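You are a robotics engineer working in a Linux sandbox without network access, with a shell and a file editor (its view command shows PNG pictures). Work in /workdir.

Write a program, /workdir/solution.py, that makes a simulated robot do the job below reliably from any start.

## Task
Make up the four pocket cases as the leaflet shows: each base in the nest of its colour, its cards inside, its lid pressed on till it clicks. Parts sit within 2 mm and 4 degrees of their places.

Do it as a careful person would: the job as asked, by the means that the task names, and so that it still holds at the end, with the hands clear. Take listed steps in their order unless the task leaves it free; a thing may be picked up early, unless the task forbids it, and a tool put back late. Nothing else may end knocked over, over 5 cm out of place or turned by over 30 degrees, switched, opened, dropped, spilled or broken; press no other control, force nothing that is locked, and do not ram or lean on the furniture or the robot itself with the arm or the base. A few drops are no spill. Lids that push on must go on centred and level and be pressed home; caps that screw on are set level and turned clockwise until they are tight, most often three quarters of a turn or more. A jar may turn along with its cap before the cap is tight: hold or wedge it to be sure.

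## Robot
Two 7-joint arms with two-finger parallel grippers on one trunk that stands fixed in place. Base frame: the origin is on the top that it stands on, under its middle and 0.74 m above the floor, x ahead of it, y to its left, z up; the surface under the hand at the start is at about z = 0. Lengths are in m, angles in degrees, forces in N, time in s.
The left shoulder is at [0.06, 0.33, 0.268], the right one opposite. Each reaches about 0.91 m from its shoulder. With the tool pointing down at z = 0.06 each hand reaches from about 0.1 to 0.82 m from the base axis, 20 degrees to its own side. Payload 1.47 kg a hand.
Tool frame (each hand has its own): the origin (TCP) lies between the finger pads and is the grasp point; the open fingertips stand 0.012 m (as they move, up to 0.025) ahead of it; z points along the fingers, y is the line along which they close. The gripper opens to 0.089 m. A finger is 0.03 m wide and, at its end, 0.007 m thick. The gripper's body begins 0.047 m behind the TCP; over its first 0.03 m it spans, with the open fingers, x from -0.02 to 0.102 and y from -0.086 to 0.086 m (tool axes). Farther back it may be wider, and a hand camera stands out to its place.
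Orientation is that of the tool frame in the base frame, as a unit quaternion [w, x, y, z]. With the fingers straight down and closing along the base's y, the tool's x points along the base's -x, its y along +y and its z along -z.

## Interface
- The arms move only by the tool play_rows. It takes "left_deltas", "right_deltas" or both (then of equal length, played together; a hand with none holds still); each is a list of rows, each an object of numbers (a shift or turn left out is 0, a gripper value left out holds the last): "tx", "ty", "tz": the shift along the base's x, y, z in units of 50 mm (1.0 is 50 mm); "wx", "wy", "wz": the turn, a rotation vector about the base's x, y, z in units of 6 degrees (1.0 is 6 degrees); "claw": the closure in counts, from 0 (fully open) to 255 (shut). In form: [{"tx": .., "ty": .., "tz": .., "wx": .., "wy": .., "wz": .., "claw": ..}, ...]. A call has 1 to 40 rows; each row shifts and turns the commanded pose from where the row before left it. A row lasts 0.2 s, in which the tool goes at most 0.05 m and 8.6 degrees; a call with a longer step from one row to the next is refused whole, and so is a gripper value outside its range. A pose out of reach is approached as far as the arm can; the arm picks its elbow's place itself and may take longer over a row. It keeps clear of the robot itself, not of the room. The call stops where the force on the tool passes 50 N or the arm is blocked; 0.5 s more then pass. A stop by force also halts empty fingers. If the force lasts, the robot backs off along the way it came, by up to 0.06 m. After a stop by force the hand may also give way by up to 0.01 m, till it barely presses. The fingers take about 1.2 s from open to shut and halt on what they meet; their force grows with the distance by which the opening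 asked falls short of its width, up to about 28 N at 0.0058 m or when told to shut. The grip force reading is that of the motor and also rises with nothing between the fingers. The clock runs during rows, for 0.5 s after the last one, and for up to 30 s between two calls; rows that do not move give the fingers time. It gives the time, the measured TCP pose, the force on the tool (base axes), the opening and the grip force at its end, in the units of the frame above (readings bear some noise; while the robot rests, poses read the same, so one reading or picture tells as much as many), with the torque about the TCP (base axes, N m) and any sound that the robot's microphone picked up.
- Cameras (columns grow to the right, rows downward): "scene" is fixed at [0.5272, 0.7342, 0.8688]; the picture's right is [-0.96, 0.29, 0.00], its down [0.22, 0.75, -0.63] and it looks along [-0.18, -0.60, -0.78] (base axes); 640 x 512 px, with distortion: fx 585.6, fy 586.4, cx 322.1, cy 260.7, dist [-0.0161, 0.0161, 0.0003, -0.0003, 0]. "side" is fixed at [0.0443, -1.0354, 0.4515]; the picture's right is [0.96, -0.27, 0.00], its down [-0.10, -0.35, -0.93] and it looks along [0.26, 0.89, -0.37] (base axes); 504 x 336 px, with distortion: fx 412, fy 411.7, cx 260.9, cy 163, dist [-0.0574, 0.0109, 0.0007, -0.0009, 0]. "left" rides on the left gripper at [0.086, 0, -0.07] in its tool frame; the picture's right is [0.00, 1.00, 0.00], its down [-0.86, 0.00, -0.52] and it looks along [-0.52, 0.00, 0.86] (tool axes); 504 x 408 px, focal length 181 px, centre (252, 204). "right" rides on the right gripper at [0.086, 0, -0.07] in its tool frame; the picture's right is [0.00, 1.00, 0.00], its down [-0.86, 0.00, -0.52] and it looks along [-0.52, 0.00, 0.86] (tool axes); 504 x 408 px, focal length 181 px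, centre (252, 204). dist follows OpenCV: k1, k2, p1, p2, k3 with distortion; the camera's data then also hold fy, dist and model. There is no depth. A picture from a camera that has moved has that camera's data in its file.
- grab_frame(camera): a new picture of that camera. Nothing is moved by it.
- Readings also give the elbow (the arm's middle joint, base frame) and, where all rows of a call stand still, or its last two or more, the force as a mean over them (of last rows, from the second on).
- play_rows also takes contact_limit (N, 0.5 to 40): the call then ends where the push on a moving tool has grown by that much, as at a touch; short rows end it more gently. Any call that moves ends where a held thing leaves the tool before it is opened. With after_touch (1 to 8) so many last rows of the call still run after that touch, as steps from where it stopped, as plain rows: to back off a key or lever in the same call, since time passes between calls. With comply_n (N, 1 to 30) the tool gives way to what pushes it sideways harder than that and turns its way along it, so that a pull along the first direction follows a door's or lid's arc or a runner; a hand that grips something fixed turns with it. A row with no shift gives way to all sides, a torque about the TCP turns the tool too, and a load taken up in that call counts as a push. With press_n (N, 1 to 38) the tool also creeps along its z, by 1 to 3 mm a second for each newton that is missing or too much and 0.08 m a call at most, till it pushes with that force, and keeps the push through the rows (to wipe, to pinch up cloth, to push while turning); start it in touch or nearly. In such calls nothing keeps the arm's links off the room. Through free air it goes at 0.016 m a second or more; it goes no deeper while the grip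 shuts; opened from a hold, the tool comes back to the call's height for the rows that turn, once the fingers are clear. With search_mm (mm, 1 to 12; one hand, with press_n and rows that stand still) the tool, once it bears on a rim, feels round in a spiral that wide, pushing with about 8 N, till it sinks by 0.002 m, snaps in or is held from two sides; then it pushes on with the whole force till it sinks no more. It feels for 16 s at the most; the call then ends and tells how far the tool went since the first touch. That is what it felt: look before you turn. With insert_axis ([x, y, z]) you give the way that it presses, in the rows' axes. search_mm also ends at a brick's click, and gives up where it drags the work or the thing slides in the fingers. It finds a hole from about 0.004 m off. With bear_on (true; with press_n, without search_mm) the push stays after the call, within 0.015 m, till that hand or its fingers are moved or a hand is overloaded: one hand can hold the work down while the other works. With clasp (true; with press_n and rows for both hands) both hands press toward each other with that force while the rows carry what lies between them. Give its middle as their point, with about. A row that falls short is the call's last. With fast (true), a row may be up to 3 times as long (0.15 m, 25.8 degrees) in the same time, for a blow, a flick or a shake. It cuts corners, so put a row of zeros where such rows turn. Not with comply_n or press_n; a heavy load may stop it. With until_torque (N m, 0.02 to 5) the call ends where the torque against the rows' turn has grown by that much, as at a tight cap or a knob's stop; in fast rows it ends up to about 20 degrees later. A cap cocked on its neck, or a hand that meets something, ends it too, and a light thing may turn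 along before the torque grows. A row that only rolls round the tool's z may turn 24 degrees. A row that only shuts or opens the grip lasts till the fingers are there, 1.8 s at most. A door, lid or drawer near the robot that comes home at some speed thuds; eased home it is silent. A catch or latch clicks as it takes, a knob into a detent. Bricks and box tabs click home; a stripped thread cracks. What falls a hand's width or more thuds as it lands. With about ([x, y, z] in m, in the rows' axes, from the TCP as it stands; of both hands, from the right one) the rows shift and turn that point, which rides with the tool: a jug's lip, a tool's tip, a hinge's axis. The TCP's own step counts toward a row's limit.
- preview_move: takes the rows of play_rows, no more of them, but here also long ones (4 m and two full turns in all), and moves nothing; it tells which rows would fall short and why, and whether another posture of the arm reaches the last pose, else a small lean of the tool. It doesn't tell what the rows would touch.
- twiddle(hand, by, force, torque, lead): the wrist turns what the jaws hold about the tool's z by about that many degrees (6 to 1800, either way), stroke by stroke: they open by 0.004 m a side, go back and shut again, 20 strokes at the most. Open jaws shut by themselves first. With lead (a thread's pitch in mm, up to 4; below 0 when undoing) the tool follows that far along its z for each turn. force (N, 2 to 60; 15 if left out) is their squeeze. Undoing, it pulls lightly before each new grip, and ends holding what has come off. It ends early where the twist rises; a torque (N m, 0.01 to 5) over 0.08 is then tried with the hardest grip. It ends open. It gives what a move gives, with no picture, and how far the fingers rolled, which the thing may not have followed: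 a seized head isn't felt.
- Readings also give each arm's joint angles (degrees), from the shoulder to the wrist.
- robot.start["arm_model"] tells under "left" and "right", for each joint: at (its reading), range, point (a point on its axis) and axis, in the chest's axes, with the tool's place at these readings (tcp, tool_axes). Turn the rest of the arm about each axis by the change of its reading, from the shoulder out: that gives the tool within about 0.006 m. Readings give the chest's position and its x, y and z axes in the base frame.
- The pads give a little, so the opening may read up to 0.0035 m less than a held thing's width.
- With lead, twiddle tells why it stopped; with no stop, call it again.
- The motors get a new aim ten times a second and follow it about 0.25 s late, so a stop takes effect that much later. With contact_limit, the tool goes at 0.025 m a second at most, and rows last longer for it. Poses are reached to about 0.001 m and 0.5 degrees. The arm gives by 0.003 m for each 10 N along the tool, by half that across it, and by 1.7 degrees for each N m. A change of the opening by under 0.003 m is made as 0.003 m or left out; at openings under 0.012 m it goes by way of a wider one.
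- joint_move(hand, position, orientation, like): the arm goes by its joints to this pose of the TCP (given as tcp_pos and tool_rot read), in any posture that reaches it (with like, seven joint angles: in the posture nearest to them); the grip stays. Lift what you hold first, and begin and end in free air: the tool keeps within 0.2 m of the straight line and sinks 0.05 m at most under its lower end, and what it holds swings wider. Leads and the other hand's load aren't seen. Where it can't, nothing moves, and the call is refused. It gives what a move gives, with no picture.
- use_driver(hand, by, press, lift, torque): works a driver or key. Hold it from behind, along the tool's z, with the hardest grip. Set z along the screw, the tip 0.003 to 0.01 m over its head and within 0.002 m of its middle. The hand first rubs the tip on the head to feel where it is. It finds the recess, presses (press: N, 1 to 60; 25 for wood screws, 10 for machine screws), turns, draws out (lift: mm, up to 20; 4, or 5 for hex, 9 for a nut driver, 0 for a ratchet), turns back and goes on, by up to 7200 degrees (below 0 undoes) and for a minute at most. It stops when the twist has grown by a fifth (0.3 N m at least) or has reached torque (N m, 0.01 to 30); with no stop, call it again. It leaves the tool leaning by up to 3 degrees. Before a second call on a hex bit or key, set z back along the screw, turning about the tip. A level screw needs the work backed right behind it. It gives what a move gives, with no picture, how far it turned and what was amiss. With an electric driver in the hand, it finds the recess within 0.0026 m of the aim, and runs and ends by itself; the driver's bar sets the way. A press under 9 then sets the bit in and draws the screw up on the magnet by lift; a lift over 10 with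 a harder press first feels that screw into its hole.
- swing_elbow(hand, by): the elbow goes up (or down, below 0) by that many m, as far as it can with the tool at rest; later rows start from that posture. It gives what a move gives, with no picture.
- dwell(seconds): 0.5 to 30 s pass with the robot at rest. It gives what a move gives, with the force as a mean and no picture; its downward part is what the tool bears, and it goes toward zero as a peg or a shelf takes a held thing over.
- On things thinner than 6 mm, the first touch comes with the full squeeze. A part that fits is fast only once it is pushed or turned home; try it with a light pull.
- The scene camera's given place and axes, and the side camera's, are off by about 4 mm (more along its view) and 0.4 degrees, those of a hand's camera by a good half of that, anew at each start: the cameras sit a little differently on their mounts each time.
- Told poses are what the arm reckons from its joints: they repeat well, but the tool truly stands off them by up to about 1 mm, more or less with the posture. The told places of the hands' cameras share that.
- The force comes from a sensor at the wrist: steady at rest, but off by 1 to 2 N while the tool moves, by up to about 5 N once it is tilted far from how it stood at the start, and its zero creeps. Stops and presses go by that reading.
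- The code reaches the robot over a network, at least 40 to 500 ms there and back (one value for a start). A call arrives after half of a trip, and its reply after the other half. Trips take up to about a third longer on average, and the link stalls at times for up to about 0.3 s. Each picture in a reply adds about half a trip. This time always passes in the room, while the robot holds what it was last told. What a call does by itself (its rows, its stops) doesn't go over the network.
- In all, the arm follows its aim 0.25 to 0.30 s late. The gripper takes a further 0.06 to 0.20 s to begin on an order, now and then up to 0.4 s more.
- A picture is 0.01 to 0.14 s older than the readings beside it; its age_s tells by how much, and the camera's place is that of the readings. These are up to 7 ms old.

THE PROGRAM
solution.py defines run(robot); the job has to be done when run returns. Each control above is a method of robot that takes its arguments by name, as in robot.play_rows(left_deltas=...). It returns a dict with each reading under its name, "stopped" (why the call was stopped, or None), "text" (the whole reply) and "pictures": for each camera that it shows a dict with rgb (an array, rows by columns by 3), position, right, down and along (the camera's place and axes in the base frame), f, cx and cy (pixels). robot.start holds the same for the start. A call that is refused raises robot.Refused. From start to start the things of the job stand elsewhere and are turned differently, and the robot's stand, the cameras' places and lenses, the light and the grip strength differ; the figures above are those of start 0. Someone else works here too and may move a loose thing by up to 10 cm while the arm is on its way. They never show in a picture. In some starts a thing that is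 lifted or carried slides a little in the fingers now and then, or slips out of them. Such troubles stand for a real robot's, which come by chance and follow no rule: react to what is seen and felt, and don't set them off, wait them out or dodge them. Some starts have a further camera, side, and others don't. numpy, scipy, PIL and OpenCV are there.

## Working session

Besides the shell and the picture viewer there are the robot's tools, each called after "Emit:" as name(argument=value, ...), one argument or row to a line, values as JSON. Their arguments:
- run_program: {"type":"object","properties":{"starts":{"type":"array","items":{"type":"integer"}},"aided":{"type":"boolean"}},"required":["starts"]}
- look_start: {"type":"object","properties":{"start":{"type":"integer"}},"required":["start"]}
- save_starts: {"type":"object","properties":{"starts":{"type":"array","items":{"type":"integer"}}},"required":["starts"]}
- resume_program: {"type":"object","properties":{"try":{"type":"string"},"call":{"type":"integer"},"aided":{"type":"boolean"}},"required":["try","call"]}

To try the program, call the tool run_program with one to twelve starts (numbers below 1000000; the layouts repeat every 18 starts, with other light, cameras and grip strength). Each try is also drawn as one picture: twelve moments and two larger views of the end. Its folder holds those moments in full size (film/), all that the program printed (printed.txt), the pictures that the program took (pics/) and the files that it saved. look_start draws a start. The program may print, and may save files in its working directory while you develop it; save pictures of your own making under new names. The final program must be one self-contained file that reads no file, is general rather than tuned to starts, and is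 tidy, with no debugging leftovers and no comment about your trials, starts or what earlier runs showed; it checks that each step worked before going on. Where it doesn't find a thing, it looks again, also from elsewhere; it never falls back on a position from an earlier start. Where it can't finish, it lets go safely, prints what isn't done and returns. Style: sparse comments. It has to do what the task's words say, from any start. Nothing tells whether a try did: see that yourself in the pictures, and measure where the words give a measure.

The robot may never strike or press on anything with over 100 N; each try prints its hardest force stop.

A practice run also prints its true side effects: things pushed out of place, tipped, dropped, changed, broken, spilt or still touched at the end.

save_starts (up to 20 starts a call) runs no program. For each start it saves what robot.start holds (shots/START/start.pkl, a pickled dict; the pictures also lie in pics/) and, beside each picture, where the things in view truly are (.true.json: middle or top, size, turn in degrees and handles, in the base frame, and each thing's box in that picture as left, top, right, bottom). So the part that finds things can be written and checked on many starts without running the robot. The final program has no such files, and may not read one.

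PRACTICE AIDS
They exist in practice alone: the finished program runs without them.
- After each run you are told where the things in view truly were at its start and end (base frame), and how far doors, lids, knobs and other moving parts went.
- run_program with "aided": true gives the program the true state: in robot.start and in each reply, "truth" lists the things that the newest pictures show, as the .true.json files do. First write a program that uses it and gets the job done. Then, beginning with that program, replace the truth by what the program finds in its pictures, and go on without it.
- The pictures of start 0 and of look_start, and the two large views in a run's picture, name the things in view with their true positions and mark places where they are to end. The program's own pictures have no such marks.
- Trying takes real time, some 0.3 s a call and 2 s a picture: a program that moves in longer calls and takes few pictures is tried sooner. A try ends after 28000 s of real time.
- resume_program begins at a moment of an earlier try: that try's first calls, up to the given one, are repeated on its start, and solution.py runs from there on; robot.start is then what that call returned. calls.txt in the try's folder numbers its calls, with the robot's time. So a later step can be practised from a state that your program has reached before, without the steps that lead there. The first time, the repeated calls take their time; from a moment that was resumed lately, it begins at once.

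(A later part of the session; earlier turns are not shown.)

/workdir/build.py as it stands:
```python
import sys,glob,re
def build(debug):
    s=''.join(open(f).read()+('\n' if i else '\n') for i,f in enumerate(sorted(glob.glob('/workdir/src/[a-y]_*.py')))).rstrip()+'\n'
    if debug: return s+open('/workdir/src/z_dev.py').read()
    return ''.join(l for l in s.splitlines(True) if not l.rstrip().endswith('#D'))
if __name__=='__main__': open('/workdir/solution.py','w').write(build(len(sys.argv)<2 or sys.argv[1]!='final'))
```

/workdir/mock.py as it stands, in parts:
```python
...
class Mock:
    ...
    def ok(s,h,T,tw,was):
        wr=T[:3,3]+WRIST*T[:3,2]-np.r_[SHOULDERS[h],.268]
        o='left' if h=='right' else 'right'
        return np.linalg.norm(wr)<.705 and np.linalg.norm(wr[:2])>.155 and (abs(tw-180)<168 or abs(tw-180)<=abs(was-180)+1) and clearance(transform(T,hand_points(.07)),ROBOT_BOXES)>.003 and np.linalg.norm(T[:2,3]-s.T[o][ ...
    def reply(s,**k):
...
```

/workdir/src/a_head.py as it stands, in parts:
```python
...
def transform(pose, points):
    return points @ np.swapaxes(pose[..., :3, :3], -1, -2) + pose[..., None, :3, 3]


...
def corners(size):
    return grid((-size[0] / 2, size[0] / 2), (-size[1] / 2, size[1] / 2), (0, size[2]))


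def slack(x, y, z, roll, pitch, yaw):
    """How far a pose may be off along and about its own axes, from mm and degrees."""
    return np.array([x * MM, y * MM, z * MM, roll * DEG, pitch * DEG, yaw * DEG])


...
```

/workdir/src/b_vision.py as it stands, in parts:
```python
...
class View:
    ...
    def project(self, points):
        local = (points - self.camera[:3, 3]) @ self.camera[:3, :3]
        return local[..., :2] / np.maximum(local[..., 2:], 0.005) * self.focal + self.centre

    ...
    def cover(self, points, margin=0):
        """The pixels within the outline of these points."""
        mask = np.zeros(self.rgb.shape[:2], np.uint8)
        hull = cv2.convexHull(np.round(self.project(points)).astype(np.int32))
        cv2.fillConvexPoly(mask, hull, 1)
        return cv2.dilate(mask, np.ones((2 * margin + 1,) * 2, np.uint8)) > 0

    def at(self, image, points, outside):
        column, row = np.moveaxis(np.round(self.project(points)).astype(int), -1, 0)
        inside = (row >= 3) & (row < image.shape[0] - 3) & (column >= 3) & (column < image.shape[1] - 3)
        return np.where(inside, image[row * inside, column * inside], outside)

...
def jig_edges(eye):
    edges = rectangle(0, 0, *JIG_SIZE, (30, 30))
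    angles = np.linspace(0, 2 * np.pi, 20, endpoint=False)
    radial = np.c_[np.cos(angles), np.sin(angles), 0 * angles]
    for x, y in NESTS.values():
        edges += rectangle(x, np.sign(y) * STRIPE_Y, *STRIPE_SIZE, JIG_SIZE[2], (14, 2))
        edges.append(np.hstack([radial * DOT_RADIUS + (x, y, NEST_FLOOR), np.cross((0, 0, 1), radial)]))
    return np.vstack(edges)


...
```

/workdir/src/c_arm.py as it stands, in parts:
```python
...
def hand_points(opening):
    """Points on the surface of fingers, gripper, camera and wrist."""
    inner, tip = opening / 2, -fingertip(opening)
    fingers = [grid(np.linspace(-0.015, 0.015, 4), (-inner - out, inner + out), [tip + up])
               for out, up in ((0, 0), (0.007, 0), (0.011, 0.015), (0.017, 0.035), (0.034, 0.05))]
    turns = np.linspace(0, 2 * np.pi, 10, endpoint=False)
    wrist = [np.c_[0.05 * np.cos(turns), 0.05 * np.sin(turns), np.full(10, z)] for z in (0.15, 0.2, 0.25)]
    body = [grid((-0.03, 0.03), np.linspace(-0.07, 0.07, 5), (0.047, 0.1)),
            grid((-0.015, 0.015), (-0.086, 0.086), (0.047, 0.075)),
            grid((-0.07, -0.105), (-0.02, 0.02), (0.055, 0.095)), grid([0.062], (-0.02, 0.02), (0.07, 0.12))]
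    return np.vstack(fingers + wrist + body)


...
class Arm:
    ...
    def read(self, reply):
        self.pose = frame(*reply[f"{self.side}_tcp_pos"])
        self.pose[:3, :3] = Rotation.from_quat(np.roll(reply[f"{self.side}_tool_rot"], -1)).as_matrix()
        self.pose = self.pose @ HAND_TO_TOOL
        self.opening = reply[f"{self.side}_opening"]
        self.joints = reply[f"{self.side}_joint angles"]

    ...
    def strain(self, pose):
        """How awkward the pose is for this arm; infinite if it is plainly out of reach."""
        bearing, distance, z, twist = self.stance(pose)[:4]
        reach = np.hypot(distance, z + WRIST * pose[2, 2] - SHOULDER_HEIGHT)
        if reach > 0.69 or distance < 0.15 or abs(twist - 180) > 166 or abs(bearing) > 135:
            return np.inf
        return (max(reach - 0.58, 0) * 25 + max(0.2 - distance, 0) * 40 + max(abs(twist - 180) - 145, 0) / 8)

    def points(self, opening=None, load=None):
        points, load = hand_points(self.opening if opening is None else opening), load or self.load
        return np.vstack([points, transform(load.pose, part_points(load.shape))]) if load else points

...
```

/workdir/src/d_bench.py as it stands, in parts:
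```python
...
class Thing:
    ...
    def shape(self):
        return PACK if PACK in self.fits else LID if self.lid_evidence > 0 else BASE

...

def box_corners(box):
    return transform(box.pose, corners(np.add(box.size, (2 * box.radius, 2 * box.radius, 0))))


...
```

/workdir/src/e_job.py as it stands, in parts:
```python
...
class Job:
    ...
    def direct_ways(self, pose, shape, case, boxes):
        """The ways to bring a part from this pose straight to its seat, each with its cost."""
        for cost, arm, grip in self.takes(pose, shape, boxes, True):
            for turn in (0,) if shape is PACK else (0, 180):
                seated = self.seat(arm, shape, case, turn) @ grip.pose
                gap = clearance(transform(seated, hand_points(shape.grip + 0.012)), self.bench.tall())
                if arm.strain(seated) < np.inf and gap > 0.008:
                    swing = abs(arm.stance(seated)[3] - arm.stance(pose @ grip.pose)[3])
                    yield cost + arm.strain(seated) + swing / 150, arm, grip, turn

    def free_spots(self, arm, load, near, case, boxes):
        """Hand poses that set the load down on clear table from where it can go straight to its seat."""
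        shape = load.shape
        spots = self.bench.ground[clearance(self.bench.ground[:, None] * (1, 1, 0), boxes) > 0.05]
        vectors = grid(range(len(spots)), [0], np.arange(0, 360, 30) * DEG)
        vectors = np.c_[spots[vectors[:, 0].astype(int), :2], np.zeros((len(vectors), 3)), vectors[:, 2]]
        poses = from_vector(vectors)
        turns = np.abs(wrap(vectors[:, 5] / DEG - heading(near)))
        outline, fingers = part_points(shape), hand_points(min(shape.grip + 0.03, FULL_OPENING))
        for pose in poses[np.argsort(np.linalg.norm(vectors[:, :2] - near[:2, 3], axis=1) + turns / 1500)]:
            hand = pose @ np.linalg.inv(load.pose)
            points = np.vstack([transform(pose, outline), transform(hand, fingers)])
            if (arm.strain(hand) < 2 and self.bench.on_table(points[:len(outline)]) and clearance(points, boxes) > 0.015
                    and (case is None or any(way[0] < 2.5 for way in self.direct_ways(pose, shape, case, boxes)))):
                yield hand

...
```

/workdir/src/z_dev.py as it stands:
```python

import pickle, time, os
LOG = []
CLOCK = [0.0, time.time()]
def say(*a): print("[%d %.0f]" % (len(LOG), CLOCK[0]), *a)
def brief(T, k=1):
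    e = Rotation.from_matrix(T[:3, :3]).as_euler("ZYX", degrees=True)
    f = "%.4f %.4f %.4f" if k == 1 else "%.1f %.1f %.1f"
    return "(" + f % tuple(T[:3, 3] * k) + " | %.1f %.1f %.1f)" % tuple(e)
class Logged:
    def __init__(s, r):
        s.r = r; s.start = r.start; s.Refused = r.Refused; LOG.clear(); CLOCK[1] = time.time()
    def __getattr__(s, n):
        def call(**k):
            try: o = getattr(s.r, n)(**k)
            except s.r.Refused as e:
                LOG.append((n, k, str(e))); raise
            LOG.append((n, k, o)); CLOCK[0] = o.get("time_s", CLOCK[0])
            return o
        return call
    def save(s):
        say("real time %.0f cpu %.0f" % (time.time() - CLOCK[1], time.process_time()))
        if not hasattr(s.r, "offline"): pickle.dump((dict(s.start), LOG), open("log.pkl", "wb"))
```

```bash
cd /workdir; cat > ed.py <<'E'
def sub(f,*pairs):
    p='/workdir/'+f; s=open(p).read()
    for a,b in zip(pairs[::2],pairs[1::2]):
        assert s.count(a)==1,(s.count(a),a)
        s=s.replace(a,b)
    open(p,'w').write(s)
E
python3 - <<'E'
from ed import sub
sub('src/b_vision.py','''        mask = np.zeros(self.rgb.shape[:2], np.uint8)
        hull = cv2.convexHull(np.round(self.project(points)).astype(np.int32))
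        cv2.fillConvexPoly(mask, hull, 1)
''','''        mask = np.zeros(self.rgb.shape[:2], np.uint8)
        depth = (points - self.camera[:3, 3]) @ self.camera[:3, 2] - 0.01
        ahead, behind = points[depth > 0], points[depth <= 0]
        shares = depth[depth > 0, None] / (depth[depth > 0, None] - depth[depth <= 0])
        cuts = ahead[:, None] + (behind - ahead[:, None]) * shares[..., None]
        if len(ahead):
            pixels = self.project(np.vstack([ahead, cuts.reshape(-1, 3)]))
            cv2.fillConvexPoly(mask, cv2.convexHull(np.round(pixels).astype(np.int32)), 1)
''')
sub('src/d_bench.py','''def box_corners(box):
    return transform(box.pose, corners(np.add(box.size, (2 * box.radius, 2 * box.radius, 0))))
''','''def box_corners(box):
    return transform(box.pose, (corners(box.size)[:, None] + circle(box.radius, 0, 12)).reshape(-1, 3))
''')
sub('src/a_head.py','''def slack(''','''def circle(radius, z, count):
    angles = np.linspace(0, 2 * np.pi, count, endpoint=False)
    return np.c_[radius * np.cos(angles), radius * np.sin(angles), np.full(count, z)]


def slack(''')
sub('src/b_vision.py','''    angles = np.linspace(0, 2 * np.pi, 20, endpoint=False)
    radial = np.c_[np.cos(angles), np.sin(angles), 0 * angles]
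''','''    radial = circle(1, 0, 20)
''')
sub('src/c_arm.py','''    turns = np.linspace(0, 2 * np.pi, 10, endpoint=False)
    wrist = [np.c_[0.05 * np.cos(turns), 0.05 * np.sin(turns), np.full(10, z)] for z in (0.15, 0.2, 0.25)]
''','''    wrist = [circle(0.05, z, 10) for z in (0.15, 0.2, 0.25)]
''','distance < 0.15 or','distance < 0.172 or')
sub('mock.py','np.linalg.norm(wr[:2])>.155','np.linalg.norm(wr[:2])>.178')
sub('src/z_dev.py','import pickle, time, os\n','import pickle, time, os\nnp.set_printoptions(suppress=True, legacy="1.25")\n')
E
export OMP_NUM_THREADS=1; timeout 500 python3 mock.py 0 2>&1 | cut -c1-200| sed -n '11,34p;$p'
```

```text
[33 43] things [('blue', 'l', 1.6), ('green', 'l', 2.2), ('black', 'b', 2.2), ('black', 'l', 1.4), ('yellow', 'c', 2.0), ('teal', 'c', 2.3), ('red', 'b', 2.8), ('green', 'b', 3.0), ('pink', 'c', 2.1),
[33 43] == base blue
[35 46] plan right (0.0858 0.1914 0.0001 | 103.2 -0.0 0.0) grip (0.0000 0.0000 0.0293 | 0.0 0.0 0.0) 0.075 turn 180 ev -1.11 w 2.5 [87.17  0.52 15.98]
[38 54] plan right (0.0861 0.1919 0.0001 | 103.2 0.0 -0.0) grip (0.0000 0.0000 0.0293 | 0.0 0.0 0.0) 0.075 turn 180 ev -11.48 w 5.1 [87.14  0.52 16.04]
[41 57]   shut 0.055 [0, 0, 0, 0, 0, 0, 164.0]
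[42 57]   in hand (0.1 -0.1 -0.1 | 0.1 -0.0 0.0) sup 0.84 sc 0.74
[44 60]   hover jig (-0.2 -0.1 -0.3 | -0.0 0.0 0.0) sup 0.97 part (0.1 -0.0 -0.1 | 0.0 -0.1 0.0) sup 0.85 sc 0.75
[45 61]   above (-0.0 -0.0 8.1 | -0.0 -0.0 0.0)
[46 63]     right force changed None [ 0.4199 -0.1025  0.0394] [0, 0, 0]
[46 63]   down (-0.0 -0.0 0.1 | -0.0 -0.0 0.0)
[49 64] == base red
[50 64] plan right (0.1464 -0.1608 0.0000 | 146.1 -0.0 0.0) grip (0.0000 0.0000 0.0293 | 0.0 0.0 0.0) 0.075 turn 180 ev -11.60 w 2.8 [62.96  0.19 83.18]
[53 66] plan right (0.1460 -0.1609 0.0002 | -33.8 0.0 0.0) grip (0.0000 0.0000 0.0293 | 180.0 0.0 0.0) 0.075 turn 0 ev -21.62 w 5.1 [63.05  0.19 83.11]
[56 69]   shut 0.055 [0, 0, 0, 0, 0, 0, 96.9]
[57 69]   in hand (0.0 0.1 -0.2 | 0.1 0.0 -0.0) sup 0.86 sc 0.72
[59 72]   hover jig (0.1 -0.1 -0.1 | -0.0 -0.0 0.0) sup 0.98 part (-0.0 -0.0 -0.1 | 0.0 0.0 0.0) sup 0.88 sc 0.70
[60 73]   above (-0.0 -0.0 8.0 | -0.0 -0.0 0.0)
[61 74]     right force changed None [0.42   0.0016 0.0394] [0, 0, 0]
[61 74]   down (-0.0 -0.0 -0.0 | -0.0 -0.0 0.0)
[64 76] == base black
[65 76] plan right (0.3181 -0.2542 0.0001 | 166.0 0.0 0.0) grip (0.0000 0.0000 0.0293 | 0.0 0.0 0.0) 0.075 turn 180 ev -7.26 w 2.2 [ 16.37   0.27 149.66]
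[68 78] plan right (0.3180 -0.2549 0.0000 | -13.8 -0.0 0.0) grip (0.0000 0.0000 0.0293 | 180.0 0.0 0.0) 0.075 turn 0 ev -17.39 w 4.9 [ 16.24   0.27 149.92]
[71 81]   shut 0.055 [0, 0, 0, 0, 0, 0, 30.1]
[72 81]   in hand (0.1 0.2 -0.0 | 0.1 0.0 -0.0) sup 0.77 sc 0.65
layout 0 bad [] hits 0 calls 235 est 352s robot 238s cpu 33s looks 0 relocs -12
```

```bash
cd /workdir; export OMP_NUM_THREADS=1; python3 -c "import dev"; (timeout 570 python3 mock.py 1 2 3 4 5 6 7 8 > /tmp/m1.txt 2>&1 &  timeout 570 python3 mock.py 9 10 11 12 13 14 15 16 17 > /tmp/m2.txt 2>&1; wait); cat /tmp/m1.txt /tmp/m2.txt
```

```text
layout 1 bad [] hits 0 calls 245 est 373s robot 256s cpu 37s looks 1 relocs 2
layout 2 bad [] hits 0 calls 243 est 370s robot 261s cpu 39s looks 2 relocs 1
layout 3 bad [] hits 0 calls 246 est 379s robot 275s cpu 36s looks 1 relocs 2
layout 4 bad [] hits 0 calls 211 est 327s robot 232s cpu 25s looks 0 relocs 0
    The red case still lacks its lid.
layout 5 bad ['red pocket case lid'] hits 0 calls 457 est 560s robot 287s cpu 61s looks 1 relocs 6
layout 6 bad [] hits 0 calls 208 est 323s robot 232s cpu 27s looks 0 relocs 0
layout 7 bad [] hits 0 calls 246 est 380s robot 278s cpu 35s looks 1 relocs 2
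layout 8 bad [] hits 0 calls 249 est 384s robot 296s cpu 31s looks 2 relocs 1
layout 9 bad [] hits 0 calls 210 est 324s robot 227s cpu 29s looks 1 relocs 0
layout 10 bad [] hits 0 calls 216 est 335s robot 239s cpu 29s looks 2 relocs 0
layout 11 bad [] hits 0 calls 286 est 420s robot 288s cpu 44s looks 0 relocs 3
layout 12 bad [] hits 0 calls 211 est 328s robot 236s cpu 25s looks 1 relocs 0
layout 13 bad [] hits 0 calls 232 est 354s robot 241s cpu 29s looks 3 relocs 1
layout 14 bad [] hits 0 calls 247 est 377s robot 261s cpu 32s looks 1 relocs 2
layout 15 bad [] hits 0 calls 249 est 382s robot 273s cpu 33s looks 2 relocs 2
layout 16 bad [] hits 0 calls 209 est 330s robot 253s cpu 26s looks 0 relocs 0
    blue base: it couldn't be approached
    blue base: it couldn't be approached
    blue base: it couldn't be approached
    blue base: it couldn't be approached
    blue base: it couldn't be approached
    blue base: it couldn't be approached
    The blue case still lacks its base, card pack, lid.
    The green case still lacks its card pack, lid.
layout 17 bad ['blue pocket case base', 'yellow card pack', 'pink card pack', 'blue pocket case lid', 'green pocket case lid'] hits 0 calls 704 est 972s robot 905s cpu 133s looks 2 relocs 9
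```

```bash
cd /workdir; grep -A14 "== lid red" /tmp/mock5.txt | cut -c1-190 | head -24; echo; grep -A12 "== base blue" /tmp/mock17.txt | cut -c1-190| head -14; echo;  grep -A8 "== card pack green" /tmp/mock17.txt | cut -c1-190| head -24; grep "turn None" /tmp/mock{1,2,3,7,8,11,13,14,15}.txt | cut -c6-150 | awk 'NR%2==0'
```

```text
[143 148] == lid red
[144 148]   preview: would fall short row 16/19
[146 148] plan right (0.1233 -0.4498 0.0001 | 41.1 0.0 0.0) grip (-0.0105 0.0000 0.0287 | 180.0 30.0 0.0) 0.074 turn None ev 0.38 w 1.0 [-100.3     0.21  321.36]
[150 153] plan right (0.1220 -0.4499 0.0001 | -138.9 -0.0 -0.0) grip (0.0105 0.0000 0.0287 | 0.0 30.0 0.0) 0.074 turn None ev 15.48 w 5.5 [-100.6     0.21  321.71]
[153 156]   shut 0.059 [0, 0, 0, 0, 0, 0, -141.7]
[154 156]   in hand (0.0 -0.2 -0.2 | 0.1 0.0 0.0) sup 0.98 sc 0.74
[158 161]     right force changed None [ 0.1749 -0.4591  0.0288] [0, 0, 0]
[161 163] == lid red
[162 163]   preview: would fall short row 3/16
[163 163]   preview: would fall short row 3/16
[164 163]   preview: would fall short row 8/20
[165 163]   preview: would fall short row 3/16
[166 163]   preview: would fall short row 3/16
[167 163]   preview: would fall short row 8/20
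[168 163]   preview: would fall short row 8/20
[169 163]   preview: would fall short row 3/16
[170 163]   preview: would fall short row 3/16
[171 163]   preview: would fall short row 8/20
[172 163]   preview: would fall short row 3/6
[173 163]   preview: would fall short row 16/19
[175 163] plan right (0.1801 -0.4499 0.0001 | -120.0 -0.0 0.0) grip (0.0054 0.0000 0.0278 | 0.0 15.0 0.0) 0.074 turn None ev 14.47 w 5.4 [-64.61   0.2  304.6 ]
[178 164]   preview: would fall short row 1/14
--
[202 174] == lid red

[26 33] == base blue
[29 39] plan left (0.0996 -0.1804 0.0001 | -136.6 -0.0 0.0) grip (0.0000 0.0000 0.0293 | 0.0 0.0 0.0) 0.075 turn None ev -4.10 w 2.0 [-85.56   0.51 309.  ]
[33 47] plan left (0.0989 -0.1811 0.0001 | -136.8 0.0 -0.0) grip (0.0000 0.0000 0.0293 | 0.0 0.0 0.0) 0.075 turn None ev -15.47 w 5.2 [-85.64   0.51 308.84]
[36 50]   shut 0.055 [0, 0, 0, 0, 0, 0, 128.8]
[37 50]   in hand (0.1 -0.0 -0.1 | 0.1 -0.0 0.0) sup 0.86 sc 0.74
[41 55]     left force changed None [ 0.12   -0.1799  0.0294] [0, 0, 0]
[44 56] == base blue
[46 64]   preview: would fall short row 8/20
[47 64]   preview: would fall short row 8/20
[48 64]   preview: would fall short row 8/20
[51 65] plan left (0.1201 -0.1798 0.0001 | -120.0 0.0 0.0) grip (0.0000 0.0000 0.0293 | 0.0 0.0 0.0) 0.075 turn None ev -12.20 w 5.2 [-83.28   0.51 323.32]
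[55 79]   preview: would fall short row 8/20
[56 79]   preview: would fall short row 8/20
[57 79]   preview: would fall short row 8/20

[474 752] == card pack green
[476 752] plan right (0.1034 -0.4691 0.0000 | -43.9 0.0 -0.0) grip (0.0058 -0.0000 0.0293 | 180.0 -15.0 0.0) 0.066 turn None ev 0.00 w 1.2 [-63.44   0.21 199.56]
[480 754] plan right (0.1031 -0.4689 0.0001 | -43.8 -0.0 0.0) grip (0.0058 -0.0000 0.0293 | 180.0 -15.0 0.0) 0.066 turn None ev 0.00 w 5.5 [-63.48   0.21 199.63]
[483 757]   shut 0.05 [0, 0, 0, 0, 0, 0, -19.6]
[484 757]   in hand (-0.0 0.1 -0.1 | 0.0 0.0 0.0) sup 0.97 sc 0.67
[488 763]     right force changed None [ 0.1229 -0.4851  0.0294] [0, 0, 0]
[491 764] == card pack green
[492 764]   preview: would fall short row 1/14
[493 764]   preview: would fall short row 1/14
[494 764]   preview: would fall short row 1/14
[495 764]   preview: would fall short row 1/4
[497 764] plan right (0.1201 -0.4800 0.0001 | -59.9 -0.0 0.0) grip (0.0058 -0.0000 0.0293 | 180.0 -15.0 0.0) 0.066 turn None ev 0.00 w 5.5 [-65.67   0.23 185.77]
[500 765]   preview: would fall short row 1/14
[501 765]   preview: would fall short row 1/14
[502 765]   preview: would fall short row 1/14
--
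[516 775] == card pack green
[517 775]   preview: would fall short row 1/14
[518 775]   preview: would fall short row 1/14
[519 775]   preview: would fall short row 1/14
[520 775]   preview: would fall short row 1/4
[522 775] plan right (0.1201 -0.4800 0.0001 | -59.9 -0.0 0.0) grip (0.0058 -0.0000 0.0293 | 180.0 -15.0 0.0) 0.066 turn None ev 0.00 w 5.5 [-65.67   0.23 185.81]
[525 776]   preview: would fall short row 1/14
[526 776]   preview: would fall short row 1/14
mock1.txt:[151 154] plan right (0.2018 -0.4183 0.0001 | -133.9 0.0 -0.0) grip (-0.0054 0.0000 0.0278 | 180.0 15.0 0.0) 0.074 turn None ev 18.34 w
mock1.txt:[201 207] plan left (0.1318 0.4582 0.0002 | 126.2 0.0 0.0) grip (0.0054 -0.0000 0.0278 | 180.0 -15.0 0.0) 0.074 turn None ev 19.26 w 6.
mock2.txt:[154 163] plan left (0.1075 0.4120 -0.0001 | 123.1 -0.0 0.0) grip (0.0215 0.0000 0.0287 | 0.0 30.0 0.0) 0.074 turn None ev -0.00 w 0.3 
mock2.txt:[162 172] plan left (0.1093 0.4482 0.0002 | 32.1 -0.0 -0.0) grip (0.0054 -0.0000 0.0278 | 180.0 -15.0 0.0) 0.074 turn None ev 16.00 w 5
mock3.txt:[90 97] plan left (0.1759 0.4121 0.0002 | 100.2 0.0 0.0) grip (0.0058 -0.0000 0.0293 | 180.0 -15.0 0.0) 0.066 turn None ev 0.00 w 6.1 [
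mock3.txt:[137 140] plan left (0.0669 -0.2041 0.0002 | -172.8 0.0 -0.0) grip (-0.0113 0.0000 0.0301 | 180.0 30.0 0.0) 0.066 turn None ev 0.00 w 5
mock7.txt:[29 39] plan right (0.1361 -0.0090 0.0001 | 115.2 0.0 0.0) grip (-0.0166 0.0000 0.0285 | 0.0 -15.0 0.0) 0.075 turn None ev -15.34 w 5.1
mock7.txt:[107 110] plan left (0.1179 0.4410 0.0002 | -10.0 -0.0 0.0) grip (0.0113 0.0000 0.0301 | 0.0 30.0 0.0) 0.066 turn None ev 0.00 w 5.2 [ 
mock8.txt:[113 132] plan left (0.0188 0.4589 0.0001 | 89.2 -0.0 0.0) grip (0.0058 -0.0000 0.0293 | 180.0 -15.0 0.0) 0.066 turn None ev 0.00 w 3.7
mock11.txt:[38 43] plan right (0.1342 -0.0077 -0.0000 | -85.8 -0.0 0.0) grip (0.0329 0.0000 0.0293 | 0.0 30.0 0.0) 0.075 turn None ev -3.23 w 1.8
mock11.txt:[50 47] plan right (0.1119 -0.0089 0.0001 | -85.9 0.0 -0.0) grip (0.0327 0.0019 0.0293 | 10.0 30.0 -0.0) 0.075 turn None ev -25.30 w 5
mock11.txt:[129 125] plan left (0.1881 0.3721 0.0001 | -23.8 0.0 -0.0) grip (0.0058 -0.0000 0.0293 | 180.0 -15.0 0.0) 0.066 turn None ev 0.00 w 5
mock11.txt:[238 237] plan right (0.2051 -0.3669 0.0001 | 114.1 0.0 0.0) grip (-0.0054 0.0000 0.0278 | 0.0 -15.0 0.0) 0.074 turn None ev 11.23 w 4
mock13.txt:[136 139] plan right (0.7685 -0.2616 0.0000 | -131.8 0.0 0.0) grip (0.0058 0.0000 0.0293 | 0.0 15.0 0.0) 0.066 turn None ev 0.00 w 1.6
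mock14.txt:[88 98] plan right (0.1464 -0.4625 0.0001 | -65.9 -0.0 -0.0) grip (0.0058 -0.0000 0.0293 | 180.0 -15.0 0.0) 0.066 turn None ev 0.00 w 
mock14.txt:[120 123] plan right (0.0961 0.0347 0.0001 | -83.8 -0.0 0.0) grip (-0.0278 0.0010 0.0293 | -10.0 -15.0 0.0) 0.072 turn None ev 0.00 w 
mock15.txt:[29 36] plan left (0.0967 -0.2179 0.0001 | 12.0 0.0 0.0) grip (0.0056 -0.0000 0.0285 | 180.0 -15.0 0.0) 0.075 turn None ev -2.83 w 2.2
mock15.txt:[168 175] plan left (0.1867 0.3826 0.0001 | -58.8 -0.0 -0.0) grip (0.0105 0.0000 0.0287 | 0.0 30.0 0.0) 0.074 turn None ev 5.48 w 3.9 
```

```bash
cd /workdir; python3 - <<'E'
from ed import sub
sub('src/c_arm.py','''        return (max(reach - 0.58, 0) * 25 + max(0.2 - distance, 0) * 40 + max(abs(twist - 180) - 145, 0) / 8)''',
'''        return max(reach - 0.58, 0) * 25 + max(0.26 - distance, 0) * 40 + max(abs(twist - 180) - 145, 0) / 8''')
sub('src/e_job.py','arm.strain(hand) < 2 and','arm.strain(hand) < 1.5 and','way[0] < 2.5','way[0] < 1.5')
sub('src/e_job.py','''yield cost + arm.strain(seated) + swing / 150''','''yield cost + arm.strain(seated) / 2 + swing / 200''')
E
export OMP_NUM_THREADS=1; python3 -c "import dev"; (timeout 570 python3 mock.py 5 11 > /tmp/m1.txt 2>&1 &  timeout 570 python3 mock.py 17 13 > /tmp/m2.txt 2>&1; wait); cat /tmp/m1.txt /tmp/m2.txt; python3 build.py
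```

```text
layout 5 bad [] hits 0 calls 227 est 348s robot 241s cpu 29s looks 1 relocs 1
layout 11 bad [] hits 0 calls 270 est 409s robot 288s cpu 43s looks 0 relocs 3
layout 17 bad [] hits 0 calls 266 est 406s robot 289s cpu 45s looks 2 relocs 3
layout 13 bad [] hits 0 calls 232 est 354s robot 241s cpu 31s looks 3 relocs 1
```

Emit:
run_program(
  starts=[6],
  aided=true,
)

```text
start 6: the program ran to its end; ended at 364 s after 288 calls; force stops 0; side effects: none; picture: runs/010_start6/film.png
truly, at the start (base frame, m): red pocket case base middle [0.162, -0.076, 0.009], turned -141.0 degrees; white card pack middle [0.499, 0.336, 0.011], turned -29.0 degrees; blue pocket case base middle [0.134, 0.158, 0.009], turned 86.0 degrees; yellow card pack middle [0.259, -0.377, 0.011], turned -34.0 degrees; green pocket case base middle [0.369, 0.262, 0.009], turned -88.0 degrees; pink card pack middle [0.226, -0.21, 0.011], turned 12.0 degrees; black pocket case base middle [0.439, -0.123, 0.009], turned 95.0 degrees; teal card pack middle [0.423, 0.577, 0.011], turned -96.0 degrees; red pocket case lid middle [0.428, -0.489, 0.013], turned -97.0 degrees; blue pocket case lid middle [0.456, 0.473, 0.013], turned -88.0 degrees; green pocket case lid middle [0.239, 0.376, 0.013], turned 162.0 degrees; black pocket case lid middle [0.382, -0.252, 0.013], turned 155.0 degrees; leaflet middle [0.65, -0.005, 0.133], turned -92.0 degrees
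truly, at the end (base frame, m): red pocket case base middle [0.417, 0.103, 0.018], turned 90.0 degrees; white card pack middle [0.418, 0.102, 0.025], turned -90.0 degrees; blue pocket case base middle [0.418, -0.002, 0.018], turned 90.0 degrees; yellow card pack middle [0.417, -0.002, 0.025], turned -90.0 degrees; green pocket case base middle [0.293, 0.102, 0.018], turned -90.0 degrees; pink card pack middle [0.293, 0.102, 0.025], turned -90.0 degrees; black pocket case base middle [0.293, -0.002, 0.018], turned 90.0 degrees; teal card pack middle [0.293, -0.002, 0.025], turned -90.0 degrees; red pocket case lid middle [0.418, 0.103, 0.028], turned -90.0 degrees; blue pocket case lid middle [0.418, -0.002, 0.028], turned -90.0 degrees; green pocket case lid middle [0.294, 0.103, 0.028], turned 90.0 degrees; black pocket case lid middle [0.294, -0.001, 0.028], turned -90.0 degrees
t hand): the force on the tool changed by as much as was asked; the commanded pose now l None [0.4175 0.1037 0.044 ] [-0.9, -0.6, 1.8]
[251 302]   pressed (-0.9 -0.8 0.2 | 0.1 0.0 0.2) 
[254 304] == lid green
[256 310] plan left (0.2384 0.3770 0.0001 | -107.8 0.0 0.0) grip (0.0000 0.0000 0.0290 | 180.0 0.0 0.0) 0.074 turn 180 ev 1.12 w 0.9 [14.76  0.18 57.39]
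[259 313] plan left (0.2394 0.3758 0.0001 | -107.9 0.0 -0.0) grip (0.0000 0.0000 0.0290 | 180.0 0.0 0.0) 0.074 turn 180 ev 4.08 w 5.1 [14.32  0.19 57.76]
[262 319]   shut 0.0597 [30.6, -70.9, -78.8, 179.6, -78.7, 71.0, -77.6]
[263 319]   in hand (-0.2 0.2 -0.6 | 0.0 -0.1 0.0) sup 0.59 sc 0.67
[265 323]   hover jig (0.2 -0.1 -0.1 | -0.0 -0.0 0.0) sup 0.97 part (2.3 -0.0 1.4 | -0.1 -3.2 -0.0) sup 0.78 sc 0.67
[266 325]   above (-0.5 0.1 25.7 | 0.1 -0.1 -0.3)
[267 328]     left stopped in row 15 (left hand): the force on the tool changed by as much as was asked; the commanded pose now l None [0.2928 0.1019 0.0456] [0.2, 0.1, 0.5]
[267 328]   down (0.1 -0.1 1.0 | 0.1 -0.1 -0.3)
[268 330]     left stopped in row 8 (left hand): the force on the tool changed by as much as was asked; the commanded pose now li None [0.2932 0.1015 0.0455] [-0.4, 0.2, 1.1]
[268 330]   pressed (0.5 -0.5 0.9 | 0.1 -0.1 -0.1) 
[271 333] == lid blue
[272 333] plan left (0.4559 0.4730 0.0003 | -178.2 -0.0 0.0) grip (0.0000 0.0000 0.0290 | 0.0 0.0 0.0) 0.074 turn 180 ev 7.86 w 4.0 [ 19.86   0.42 161.93]
[275 339] plan left (0.4558 0.4725 0.0002 | -178.1 -0.0 0.0) grip (0.0000 0.0000 0.0290 | 0.0 0.0 0.0) 0.074 turn 180 ev 12.54 w 4.6 [ 19.8    0.42 162.07]
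[278 344]   shut 0.0597 [94.8, -30.0, -117.0, 136.1, -45.4, 38.6, 14.5]
[279 344]   in hand (0.5 -0.2 0.4 | -0.0 0.1 -0.1) sup 0.69 sc 0.65
[281 349]   hover jig (-0.2 -0.1 -0.0 | 0.0 -0.0 -0.0) sup 0.97 part (-0.2 -0.0 0.2 | 0.0 -0.2 0.0) sup 0.74 sc 0.73
[282 350]   above (-0.1 0.1 24.9 | 0.1 0.2 0.2)
[283 354]     left stopped in row 15 (left hand): the force on the tool changed by as much as was asked; the commanded pose now l None [ 0.418  -0.0023  0.0446] [-0.2, -0.2, 0.8]
[283 354]   down (-0.6 0.4 1.0 | 0.0 0.1 0.2)
[284 356]     left stopped in row 8 (left hand): the force on the tool changed by as much as was asked; the commanded pose now li None [ 0.418  -0.0027  0.0445] [-0.1, -0.3, 0.9]
[284 356]   pressed (-0.6 0.8 0.9 | 0.0 0.1 0.2) 
[288 364] real time 417 cpu 33
The red case is made up.
The blue case is made up.
The green case is made up.
The black case is made up.
```

```bash
cd /workdir; sed -e 's/stopped in row \([0-9]*\) (.*now l[a-z]*/STOP \1/' runs/010_start6/printed.txt | grep -v "plan " | cut -c1-170 | head -120
```

```text
[4 8] calib left 0.92 (0.3544 0.0487 0.0000 | 0.1 0.0 0.0) [ 0.   0.9 -1.6 -0.1 -0.  -0. ]
[7 13] calib left 0.92 (0.3550 0.0501 0.0000 | 0.2 0.0 0.0) [ 0.7  1.8 -1.  -0.1  0.1  0. ]
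[10 18] calib left 0.92 (0.3549 0.0502 0.0000 | 0.1 0.0 0.0) [ 0.7  1.7 -1.  -0.1  0.1  0. ]
[14 29] calib right 0.97 (0.3546 0.0482 0.0000 | -0.1 0.0 0.0) [ 0.  -0.3  0.5  0.1 -0.2 -0.1]
[17 34] calib right 0.97 (0.3550 0.0510 0.0000 | 0.0 0.0 0.0) [ 2.3 -0.6  0.4  0.1 -0.1 -0.1]
[20 38] calib right 0.97 (0.3549 0.0511 0.0000 | 0.1 0.0 0.0) [ 2.3 -0.6  0.4  0.1 -0.1 -0.1]
[20 38] things [('blue', 'l', 1.4), ('green', 'l', 1.7), ('green', 'b', 2.1), ('black', 'l', 1.9), ('black', 'b', 0.9), ('white', 'c', 2.0), ('pink', 'c', 2.0), ('teal', 
[20 38] == base red
[24 41]   preview: right hand would fall short: row 7 (row 7: the arm would meet the robot's body; short by 0.077 m and 12.0 degrees; another posture of the arm reaches t
[25 41]   preview: right hand would fall short: row 7 (row 7: the arm would meet the robot's body; short by 0.029 m and 21.0 degrees; another posture of the arm reaches t
[26 41]   preview: right hand would fall short: row 7 (row 7: the arm would meet the robot's body; short by 0.068 m and 11.0 degrees; another posture of the arm reaches t
[27 41]   preview: right hand would fall short: row 6 (row 6: the arm would meet the robot's body; short by 0.003 m and 1.0 degrees; another posture of the arm reaches th
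[28 41]   preview: right hand would fall short: row 7 (row 7: the arm would meet the robot's body; short by 0.077 m and 12.0 degrees; another posture of the arm reaches t
[29 41]   preview: right hand would fall short: row 7 (row 7: the arm would meet the robot's body; short by 0.027 m and 20.0 degrees; another posture of the arm reaches t
[30 41]   preview: right hand would fall short: row 6 (row 6: the arm would meet the robot's body; short by 0.005 m and 4.0 degrees; another posture of the arm reaches th
[31 41]   preview: right hand would fall short: row 7 (row 7: the arm would meet the robot's body; short by 0.029 m and 21.0 degrees; another posture of the arm reaches t
[32 41]   preview: right hand would fall short: row 7 (row 7: the arm would meet the robot's body; short by 0.068 m and 11.0 degrees; another posture of the arm reaches t
[33 41]   preview: right hand would fall short: row 7 (row 7: the arm would meet the robot's body; short by 0.077 m and 12.0 degrees; another posture of the arm reaches t
[35 41]   preview: right hand would fall short: row 9 (row 9: joint 1, 2 at its end (1 is at the shoulder); short by 0.018 m and 0.0 degrees; another posture of the arm r
[39 50]   shut 0.0547 [174.6, 79.1, -92.4, 160.7, 84.1, 80.5, 65.5]
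[40 50]   in hand (0.3 -0.0 -0.8 | -0.2 -0.1 0.0) sup 0.79 sc 0.71
[44 56]     right stopped in row 16 (right hand): the force on the tool changed by as much as was asked; the commanded pose now  None [ 0.1499 -0.0595  0.03  ] [0.1, -0.1
[47 58] == base red
[48 58]   preview: right hand would fall short: row 6 (row 6: the arm would meet the robot's body; short by 0.008 m and 2.0 degrees; another posture of the arm reaches th
[49 58]   preview: right hand would fall short: row 6 (row 6: the arm would meet the robot's body; short by 0.009 m and 7.0 degrees; another posture of the arm reaches th
[50 58]   preview: right hand would fall short: row 6 (row 6: the arm would meet the robot's body; short by 0.01 m and 2.0 degrees; another posture of the arm reaches the
[51 58]   preview: right hand would fall short: row 6 (row 6: the arm would meet the robot's body; short by 0.012 m and 2.0 degrees; another posture of the arm reaches th
[52 58]   preview: right hand would fall short: row 6 (row 6: the arm would meet the robot's body; short by 0.008 m and 2.0 degrees; another posture of the arm reaches th
[53 58]   preview: right hand would fall short: row 6 (row 6: the arm would meet the robot's body; short by 0.005 m and 4.0 degrees; another posture of the arm reaches th
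[54 58]   preview: right hand would fall short: row 6 (row 6: the arm would meet the robot's body; short by 0.014 m and 11.0 degrees; another posture of the arm reaches t
[55 58]   preview: right hand would fall short: row 6 (row 6: the arm would meet the robot's body; short by 0.009 m and 7.0 degrees; another posture of the arm reaches th
[56 58]   preview: right hand would fall short: row 6 (row 6: the arm would meet the robot's body; short by 0.008 m and 2.0 degrees; another posture of the arm reaches th
[57 58]   preview: right hand would fall short: row 6 (row 6: the arm would meet the robot's body; short by 0.01 m and 2.0 degrees; another posture of the arm reaches the
[62 63]   preview: right hand would fall short: row 6 (row 6: the arm would meet the robot's body; short by 0.008 m and 2.0 degrees; another posture of the arm reaches th
[63 63]   preview: right hand would fall short: row 6 (row 6: the arm would meet the robot's body; short by 0.009 m and 7.0 degrees; another posture of the arm reaches th
[64 63]   preview: right hand would fall short: row 6 (row 6: the arm would meet the robot's body; short by 0.01 m and 2.0 degrees; another posture of the arm reaches the
[65 63]   preview: right hand would fall short: row 6 (row 6: the arm would meet the robot's body; short by 0.011 m and 2.0 degrees; another posture of the arm reaches th
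[66 63]   preview: right hand would fall short: row 6 (row 6: the arm would meet the robot's body; short by 0.008 m and 2.0 degrees; another posture of the arm reaches th
[67 63]   preview: right hand would fall short: row 7 (row 7: the arm would meet the robot's body; short by 0.038 m and 30.0 degrees; another posture of the arm reaches t
[68 63]   preview: right hand would fall short: row 6 (row 6: the arm would meet the robot's body; short by 0.014 m and 11.0 degrees; another posture of the arm reaches t
[69 63]   preview: right hand would fall short: row 6 (row 6: the arm would meet the robot's body; short by 0.009 m and 7.0 degrees; another posture of the arm reaches th
[70 63]   preview: right hand would fall short: row 6 (row 6: the arm would meet the robot's body; short by 0.008 m and 2.0 degrees; another posture of the arm reaches th
[71 63]   preview: right hand would fall short: row 6 (row 6: the arm would meet the robot's body; short by 0.01 m and 2.0 degrees; another posture of the arm reaches the
[76 72]   shut 0.0547 [175.2, 93.4, -92.0, 158.5, 89.3, 94.0, 76.4]
[77 72]   in hand (0.1 -0.1 -0.6 | -0.1 -0.0 -0.1) sup 0.88 sc 0.72
[81 78]     right stopped in row 16 (right hand): the force on the tool changed by as much as was asked; the commanded pose now  None [ 0.1499 -0.0593  0.0298] [0.5, 0.2,
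[84 80] == base red
[85 80]   preview: right hand would fall short: row 6 (row 6: the arm would meet the robot's body; short by 0.009 m and 2.0 degrees; another posture of the arm reaches th
[86 80]   preview: right hand would fall short: row 6 (row 6: the arm would meet the robot's body; short by 0.01 m and 8.0 degrees; another posture of the arm reaches the
[87 80]   preview: right hand would fall short: row 6 (row 6: the arm would meet the robot's body; short by 0.01 m and 2.0 degrees; another posture of the arm reaches the
[88 80]   preview: right hand would fall short: row 6 (row 6: the arm would meet the robot's body; short by 0.012 m and 2.0 degrees; another posture of the arm reaches th
[89 80]   preview: right hand would fall short: row 6 (row 6: the arm would meet the robot's body; short by 0.009 m and 2.0 degrees; another posture of the arm reaches th
[90 80]   preview: right hand would fall short: row 6 (row 6: the arm would meet the robot's body; short by 0.006 m and 5.0 degrees; another posture of the arm reaches th
[91 80]   preview: right hand would fall short: row 6 (row 6: the arm would meet the robot's body; short by 0.019 m and 15.0 degrees; another posture of the arm reaches t
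[92 80]   preview: right hand would fall short: row 6 (row 6: the arm would meet the robot's body; short by 0.01 m and 8.0 degrees; another posture of the arm reaches the
[93 80]   preview: right hand would fall short: row 6 (row 6: the arm would meet the robot's body; short by 0.009 m and 2.0 degrees; another posture of the arm reaches th
[94 80]   preview: right hand would fall short: row 6 (row 6: the arm would meet the robot's body; short by 0.01 m and 2.0 degrees; another posture of the arm reaches the
[99 84]   preview: right hand would fall short: row 6 (row 6: the arm would meet the robot's body; short by 0.009 m and 2.0 degrees; another posture of the arm reaches th
[103 90]   shut 0.0547 [174.9, 99.6, -92.1, 158.5, 91.5, 99.9, 76.4]
[104 90]   in hand (-0.0 -0.1 -0.1 | -0.1 -0.0 -0.2) sup 0.76 sc 0.71
[106 99]   hover jig (-0.1 -0.4 -0.5 | -0.1 0.0 0.0) sup 0.92 part (0.3 -0.2 -0.4 | -0.1 -0.2 0.0) sup 0.75 sc 0.67
[107 100]   above (-0.2 -0.7 7.6 | -0.4 0.2 -0.3)
[108 102]     right STOP 7 None [0.4169 0.1029 0.0385] [-0.5, -0.3, 0.6]
[108 102]   down (0.0 0.2 -0.9 | -0.4 0.1 -0.3)
[111 104] == base black
[122 118]   shut 0.0547 [89.1, 28.8, -58.6, 134.0, 41.9, 37.9, -6.6]
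[123 118]   in hand (0.3 -0.1 -0.3 | -0.1 0.1 0.0) sup 0.62 sc 0.65
[125 121]   hover jig (-0.1 -0.2 0.3 | -0.1 -0.0 0.1) sup 0.92 part (0.1 -0.0 -0.3 | 0.1 0.1 0.0) sup 0.73 sc 0.64
[126 122]   above (-0.1 0.2 8.0 | 0.1 0.1 -0.1)
[127 124]     right STOP 7 None [ 0.2939 -0.0011  0.0391] [-0.6, 0.0, 1.1]
[127 124]   down (-0.6 -0.1 -0.5 | 0.1 0.0 0.0)
[130 126] == base blue
[137 134]   shut 0.0547 [131.5, 37.0, -52.2, 119.8, 43.0, 44.4, 56.1]
[138 134]   in hand (-0.3 0.1 -0.6 | -0.0 -0.1 0.1) sup 0.88 sc 0.73
[140 138]   hover jig (-0.0 0.0 -0.0 | -0.0 -0.0 0.0) sup 0.95 part (0.2 0.0 -0.4 | -0.0 -1.0 -0.0) sup 0.72 sc 0.71
[141 139]   above (-0.6 0.2 8.2 | 0.1 -0.0 -0.2)
[142 141]     right STOP 7 None [ 0.4177 -0.0016  0.0392] [-0.2, -0.1, 0.8]
[142 141]   down (-0.5 0.7 -0.6 | 0.1 -0.0 -0.1)
[145 143] == base green
[153 161]   shut 0.0547 [74.3, -5.9, -64.7, 160.1, -13.5, 22.8, 23.9]
[154 161]   in hand (0.6 -0.1 -0.5 | 0.3 -0.2 -0.2) sup 0.66 sc 0.66
[156 163]   hover jig (0.0 0.5 -0.2 | 0.0 -0.0 0.0) sup 0.97 part (3.3 0.0 -3.2 | 0.1 -0.9 -0.0) sup 0.58 sc 0.72
[157 165]   above (-0.1 0.6 8.0 | 0.2 0.0 0.2)
[158 167]     left STOP 7 None [0.2934 0.1018 0.0392] [0.1, -0.4, 0.3]
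[158 167]   down (-0.2 0.6 -0.5 | 0.2 0.0 0.2)
[161 169] == card pack black
[168 178]   shut 0.05 [20.9, 24.9, -53.9, 133.2, 34.8, 36.9, -65.3]
[169 178]   in hand (-0.6 0.2 -0.2 | 0.1 0.1 0.2) sup 0.96 sc 0.73
[171 183]   hover jig (-0.1 0.2 -0.1 | -0.0 -0.0 -0.0) sup 0.96 part (0.3 0.0 0.3 | 0.0 -0.2 -0.0) sup 0.96 sc 0.71
[172 185]   above (-0.4 -0.7 16.8 | 0.4 -0.2 -0.0)
[173 188]     left STOP 11 None [ 0.2935 -0.0028  0.0517] [-0.4, 0.2, 0.8]
[173 188]   down (-0.0 0.9 -0.1 | 0.4 -0.1 0.1)
[176 190] == card pack red
[183 199]   shut 0.05 [58.2, 26.9, -57.4, 133.3, 38.1, 37.7, 32.8]
[184 199]   in hand (0.1 0.1 0.1 | -0.0 0.3 -0.1) sup 0.93 sc 0.81
[186 202]   hover jig (0.1 -0.1 -0.1 | 0.0 0.0 0.0) sup 0.97 part (0.3 0.1 0.3 | 0.0 -0.3 -0.0) sup 0.93 sc 0.69
[187 204]   above (0.3 -0.0 15.9 | 0.3 0.0 -0.0)
[188 206]     left STOP 11 None [0.4169 0.1016 0.0519] [0.2, -0.4, 0.3]
[188 206]   down (-0.4 0.4 0.4 | 0.3 0.0 0.1)
[191 209] == card pack green
[198 217]   shut 0.05 [94.8, 35.4, -24.4, 104.8, 20.1, 44.2, -17.8]
[199 217]   in hand (0.2 -0.1 -0.1 | 0.0 0.0 -0.0) sup 0.94 sc 0.71
[201 222]   hover jig (0.4 0.0 -0.3 | -0.0 0.0 0.0) sup 0.96 part (-0.4 0.0 0.2 | 0.0 0.1 0.0) sup 0.95 sc 0.61
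[202 223]   above (0.2 -0.2 16.5 | 0.1 0.3 -0.1)
[203 226]     left STOP 10 None [0.2935 0.1017 0.0516] [-0.3, -0.2, 0.7]
[203 226]   down (0.6 -0.5 -0.1 | 0.1 0.2 -0.0)
[206 228] == card pack blue
[214 244]   shut 0.05 [146.6, 32.6, -146.3, 180.2, 33.9, 32.4, -90.0]
[215 244]   in hand (-0.6 0.1 0.5 | -0.0 0.1 0.0) sup 0.90 sc 0.78
[217 249]   hover jig (-0.1 -0.2 -0.3 | -0.0 -0.0 -0.0) sup 0.98 part (0.4 -0.0 0.4 | 0.0 -0.4 0.0) sup 0.98 sc 0.68
[218 250]   above (-0.5 1.2 16.1 | 0.0 -0.1 0.2)
[219 253]     right stopped in row 11 (right hand): the force on the tool changed by as much as was asked; the commanded pose now  None [ 0.4176 -0.0011  0.0509] [-0.5, -
[219 253]   down (-0.1 -0.0 -0.2 | 0.0 -0.1 0.1)
[222 255] == lid black
[229 265]   shut 0.0597 [108.5, 48.7, -87.0, 151.2, 69.5, 53.4, 80.1]
[230 265]   in hand (0.5 0.1 -0.5 | -0.0 -0.2 0.1) sup 0.61 sc 0.70
[232 270]   hover jig (0.1 0.1 0.2 | -0.1 -0.0 0.0) sup 0.96 part (0.6 -0.0 0.5 | -0.0 0.4 -0.0) sup 0.78 sc 0.64
[233 272]   above (0.1 -0.0 25.7 | -0.3 -0.2 0.0)
[234 275]     right stopped in row 15 (right hand): the force on the tool changed by as much as was asked; the commanded pose now  None [ 0.2932 -0.0008  0.0455] [-0.2, -
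[234 275]   down (-0.6 -0.1 1.0 | -0.3 -0.1 0.0)
```

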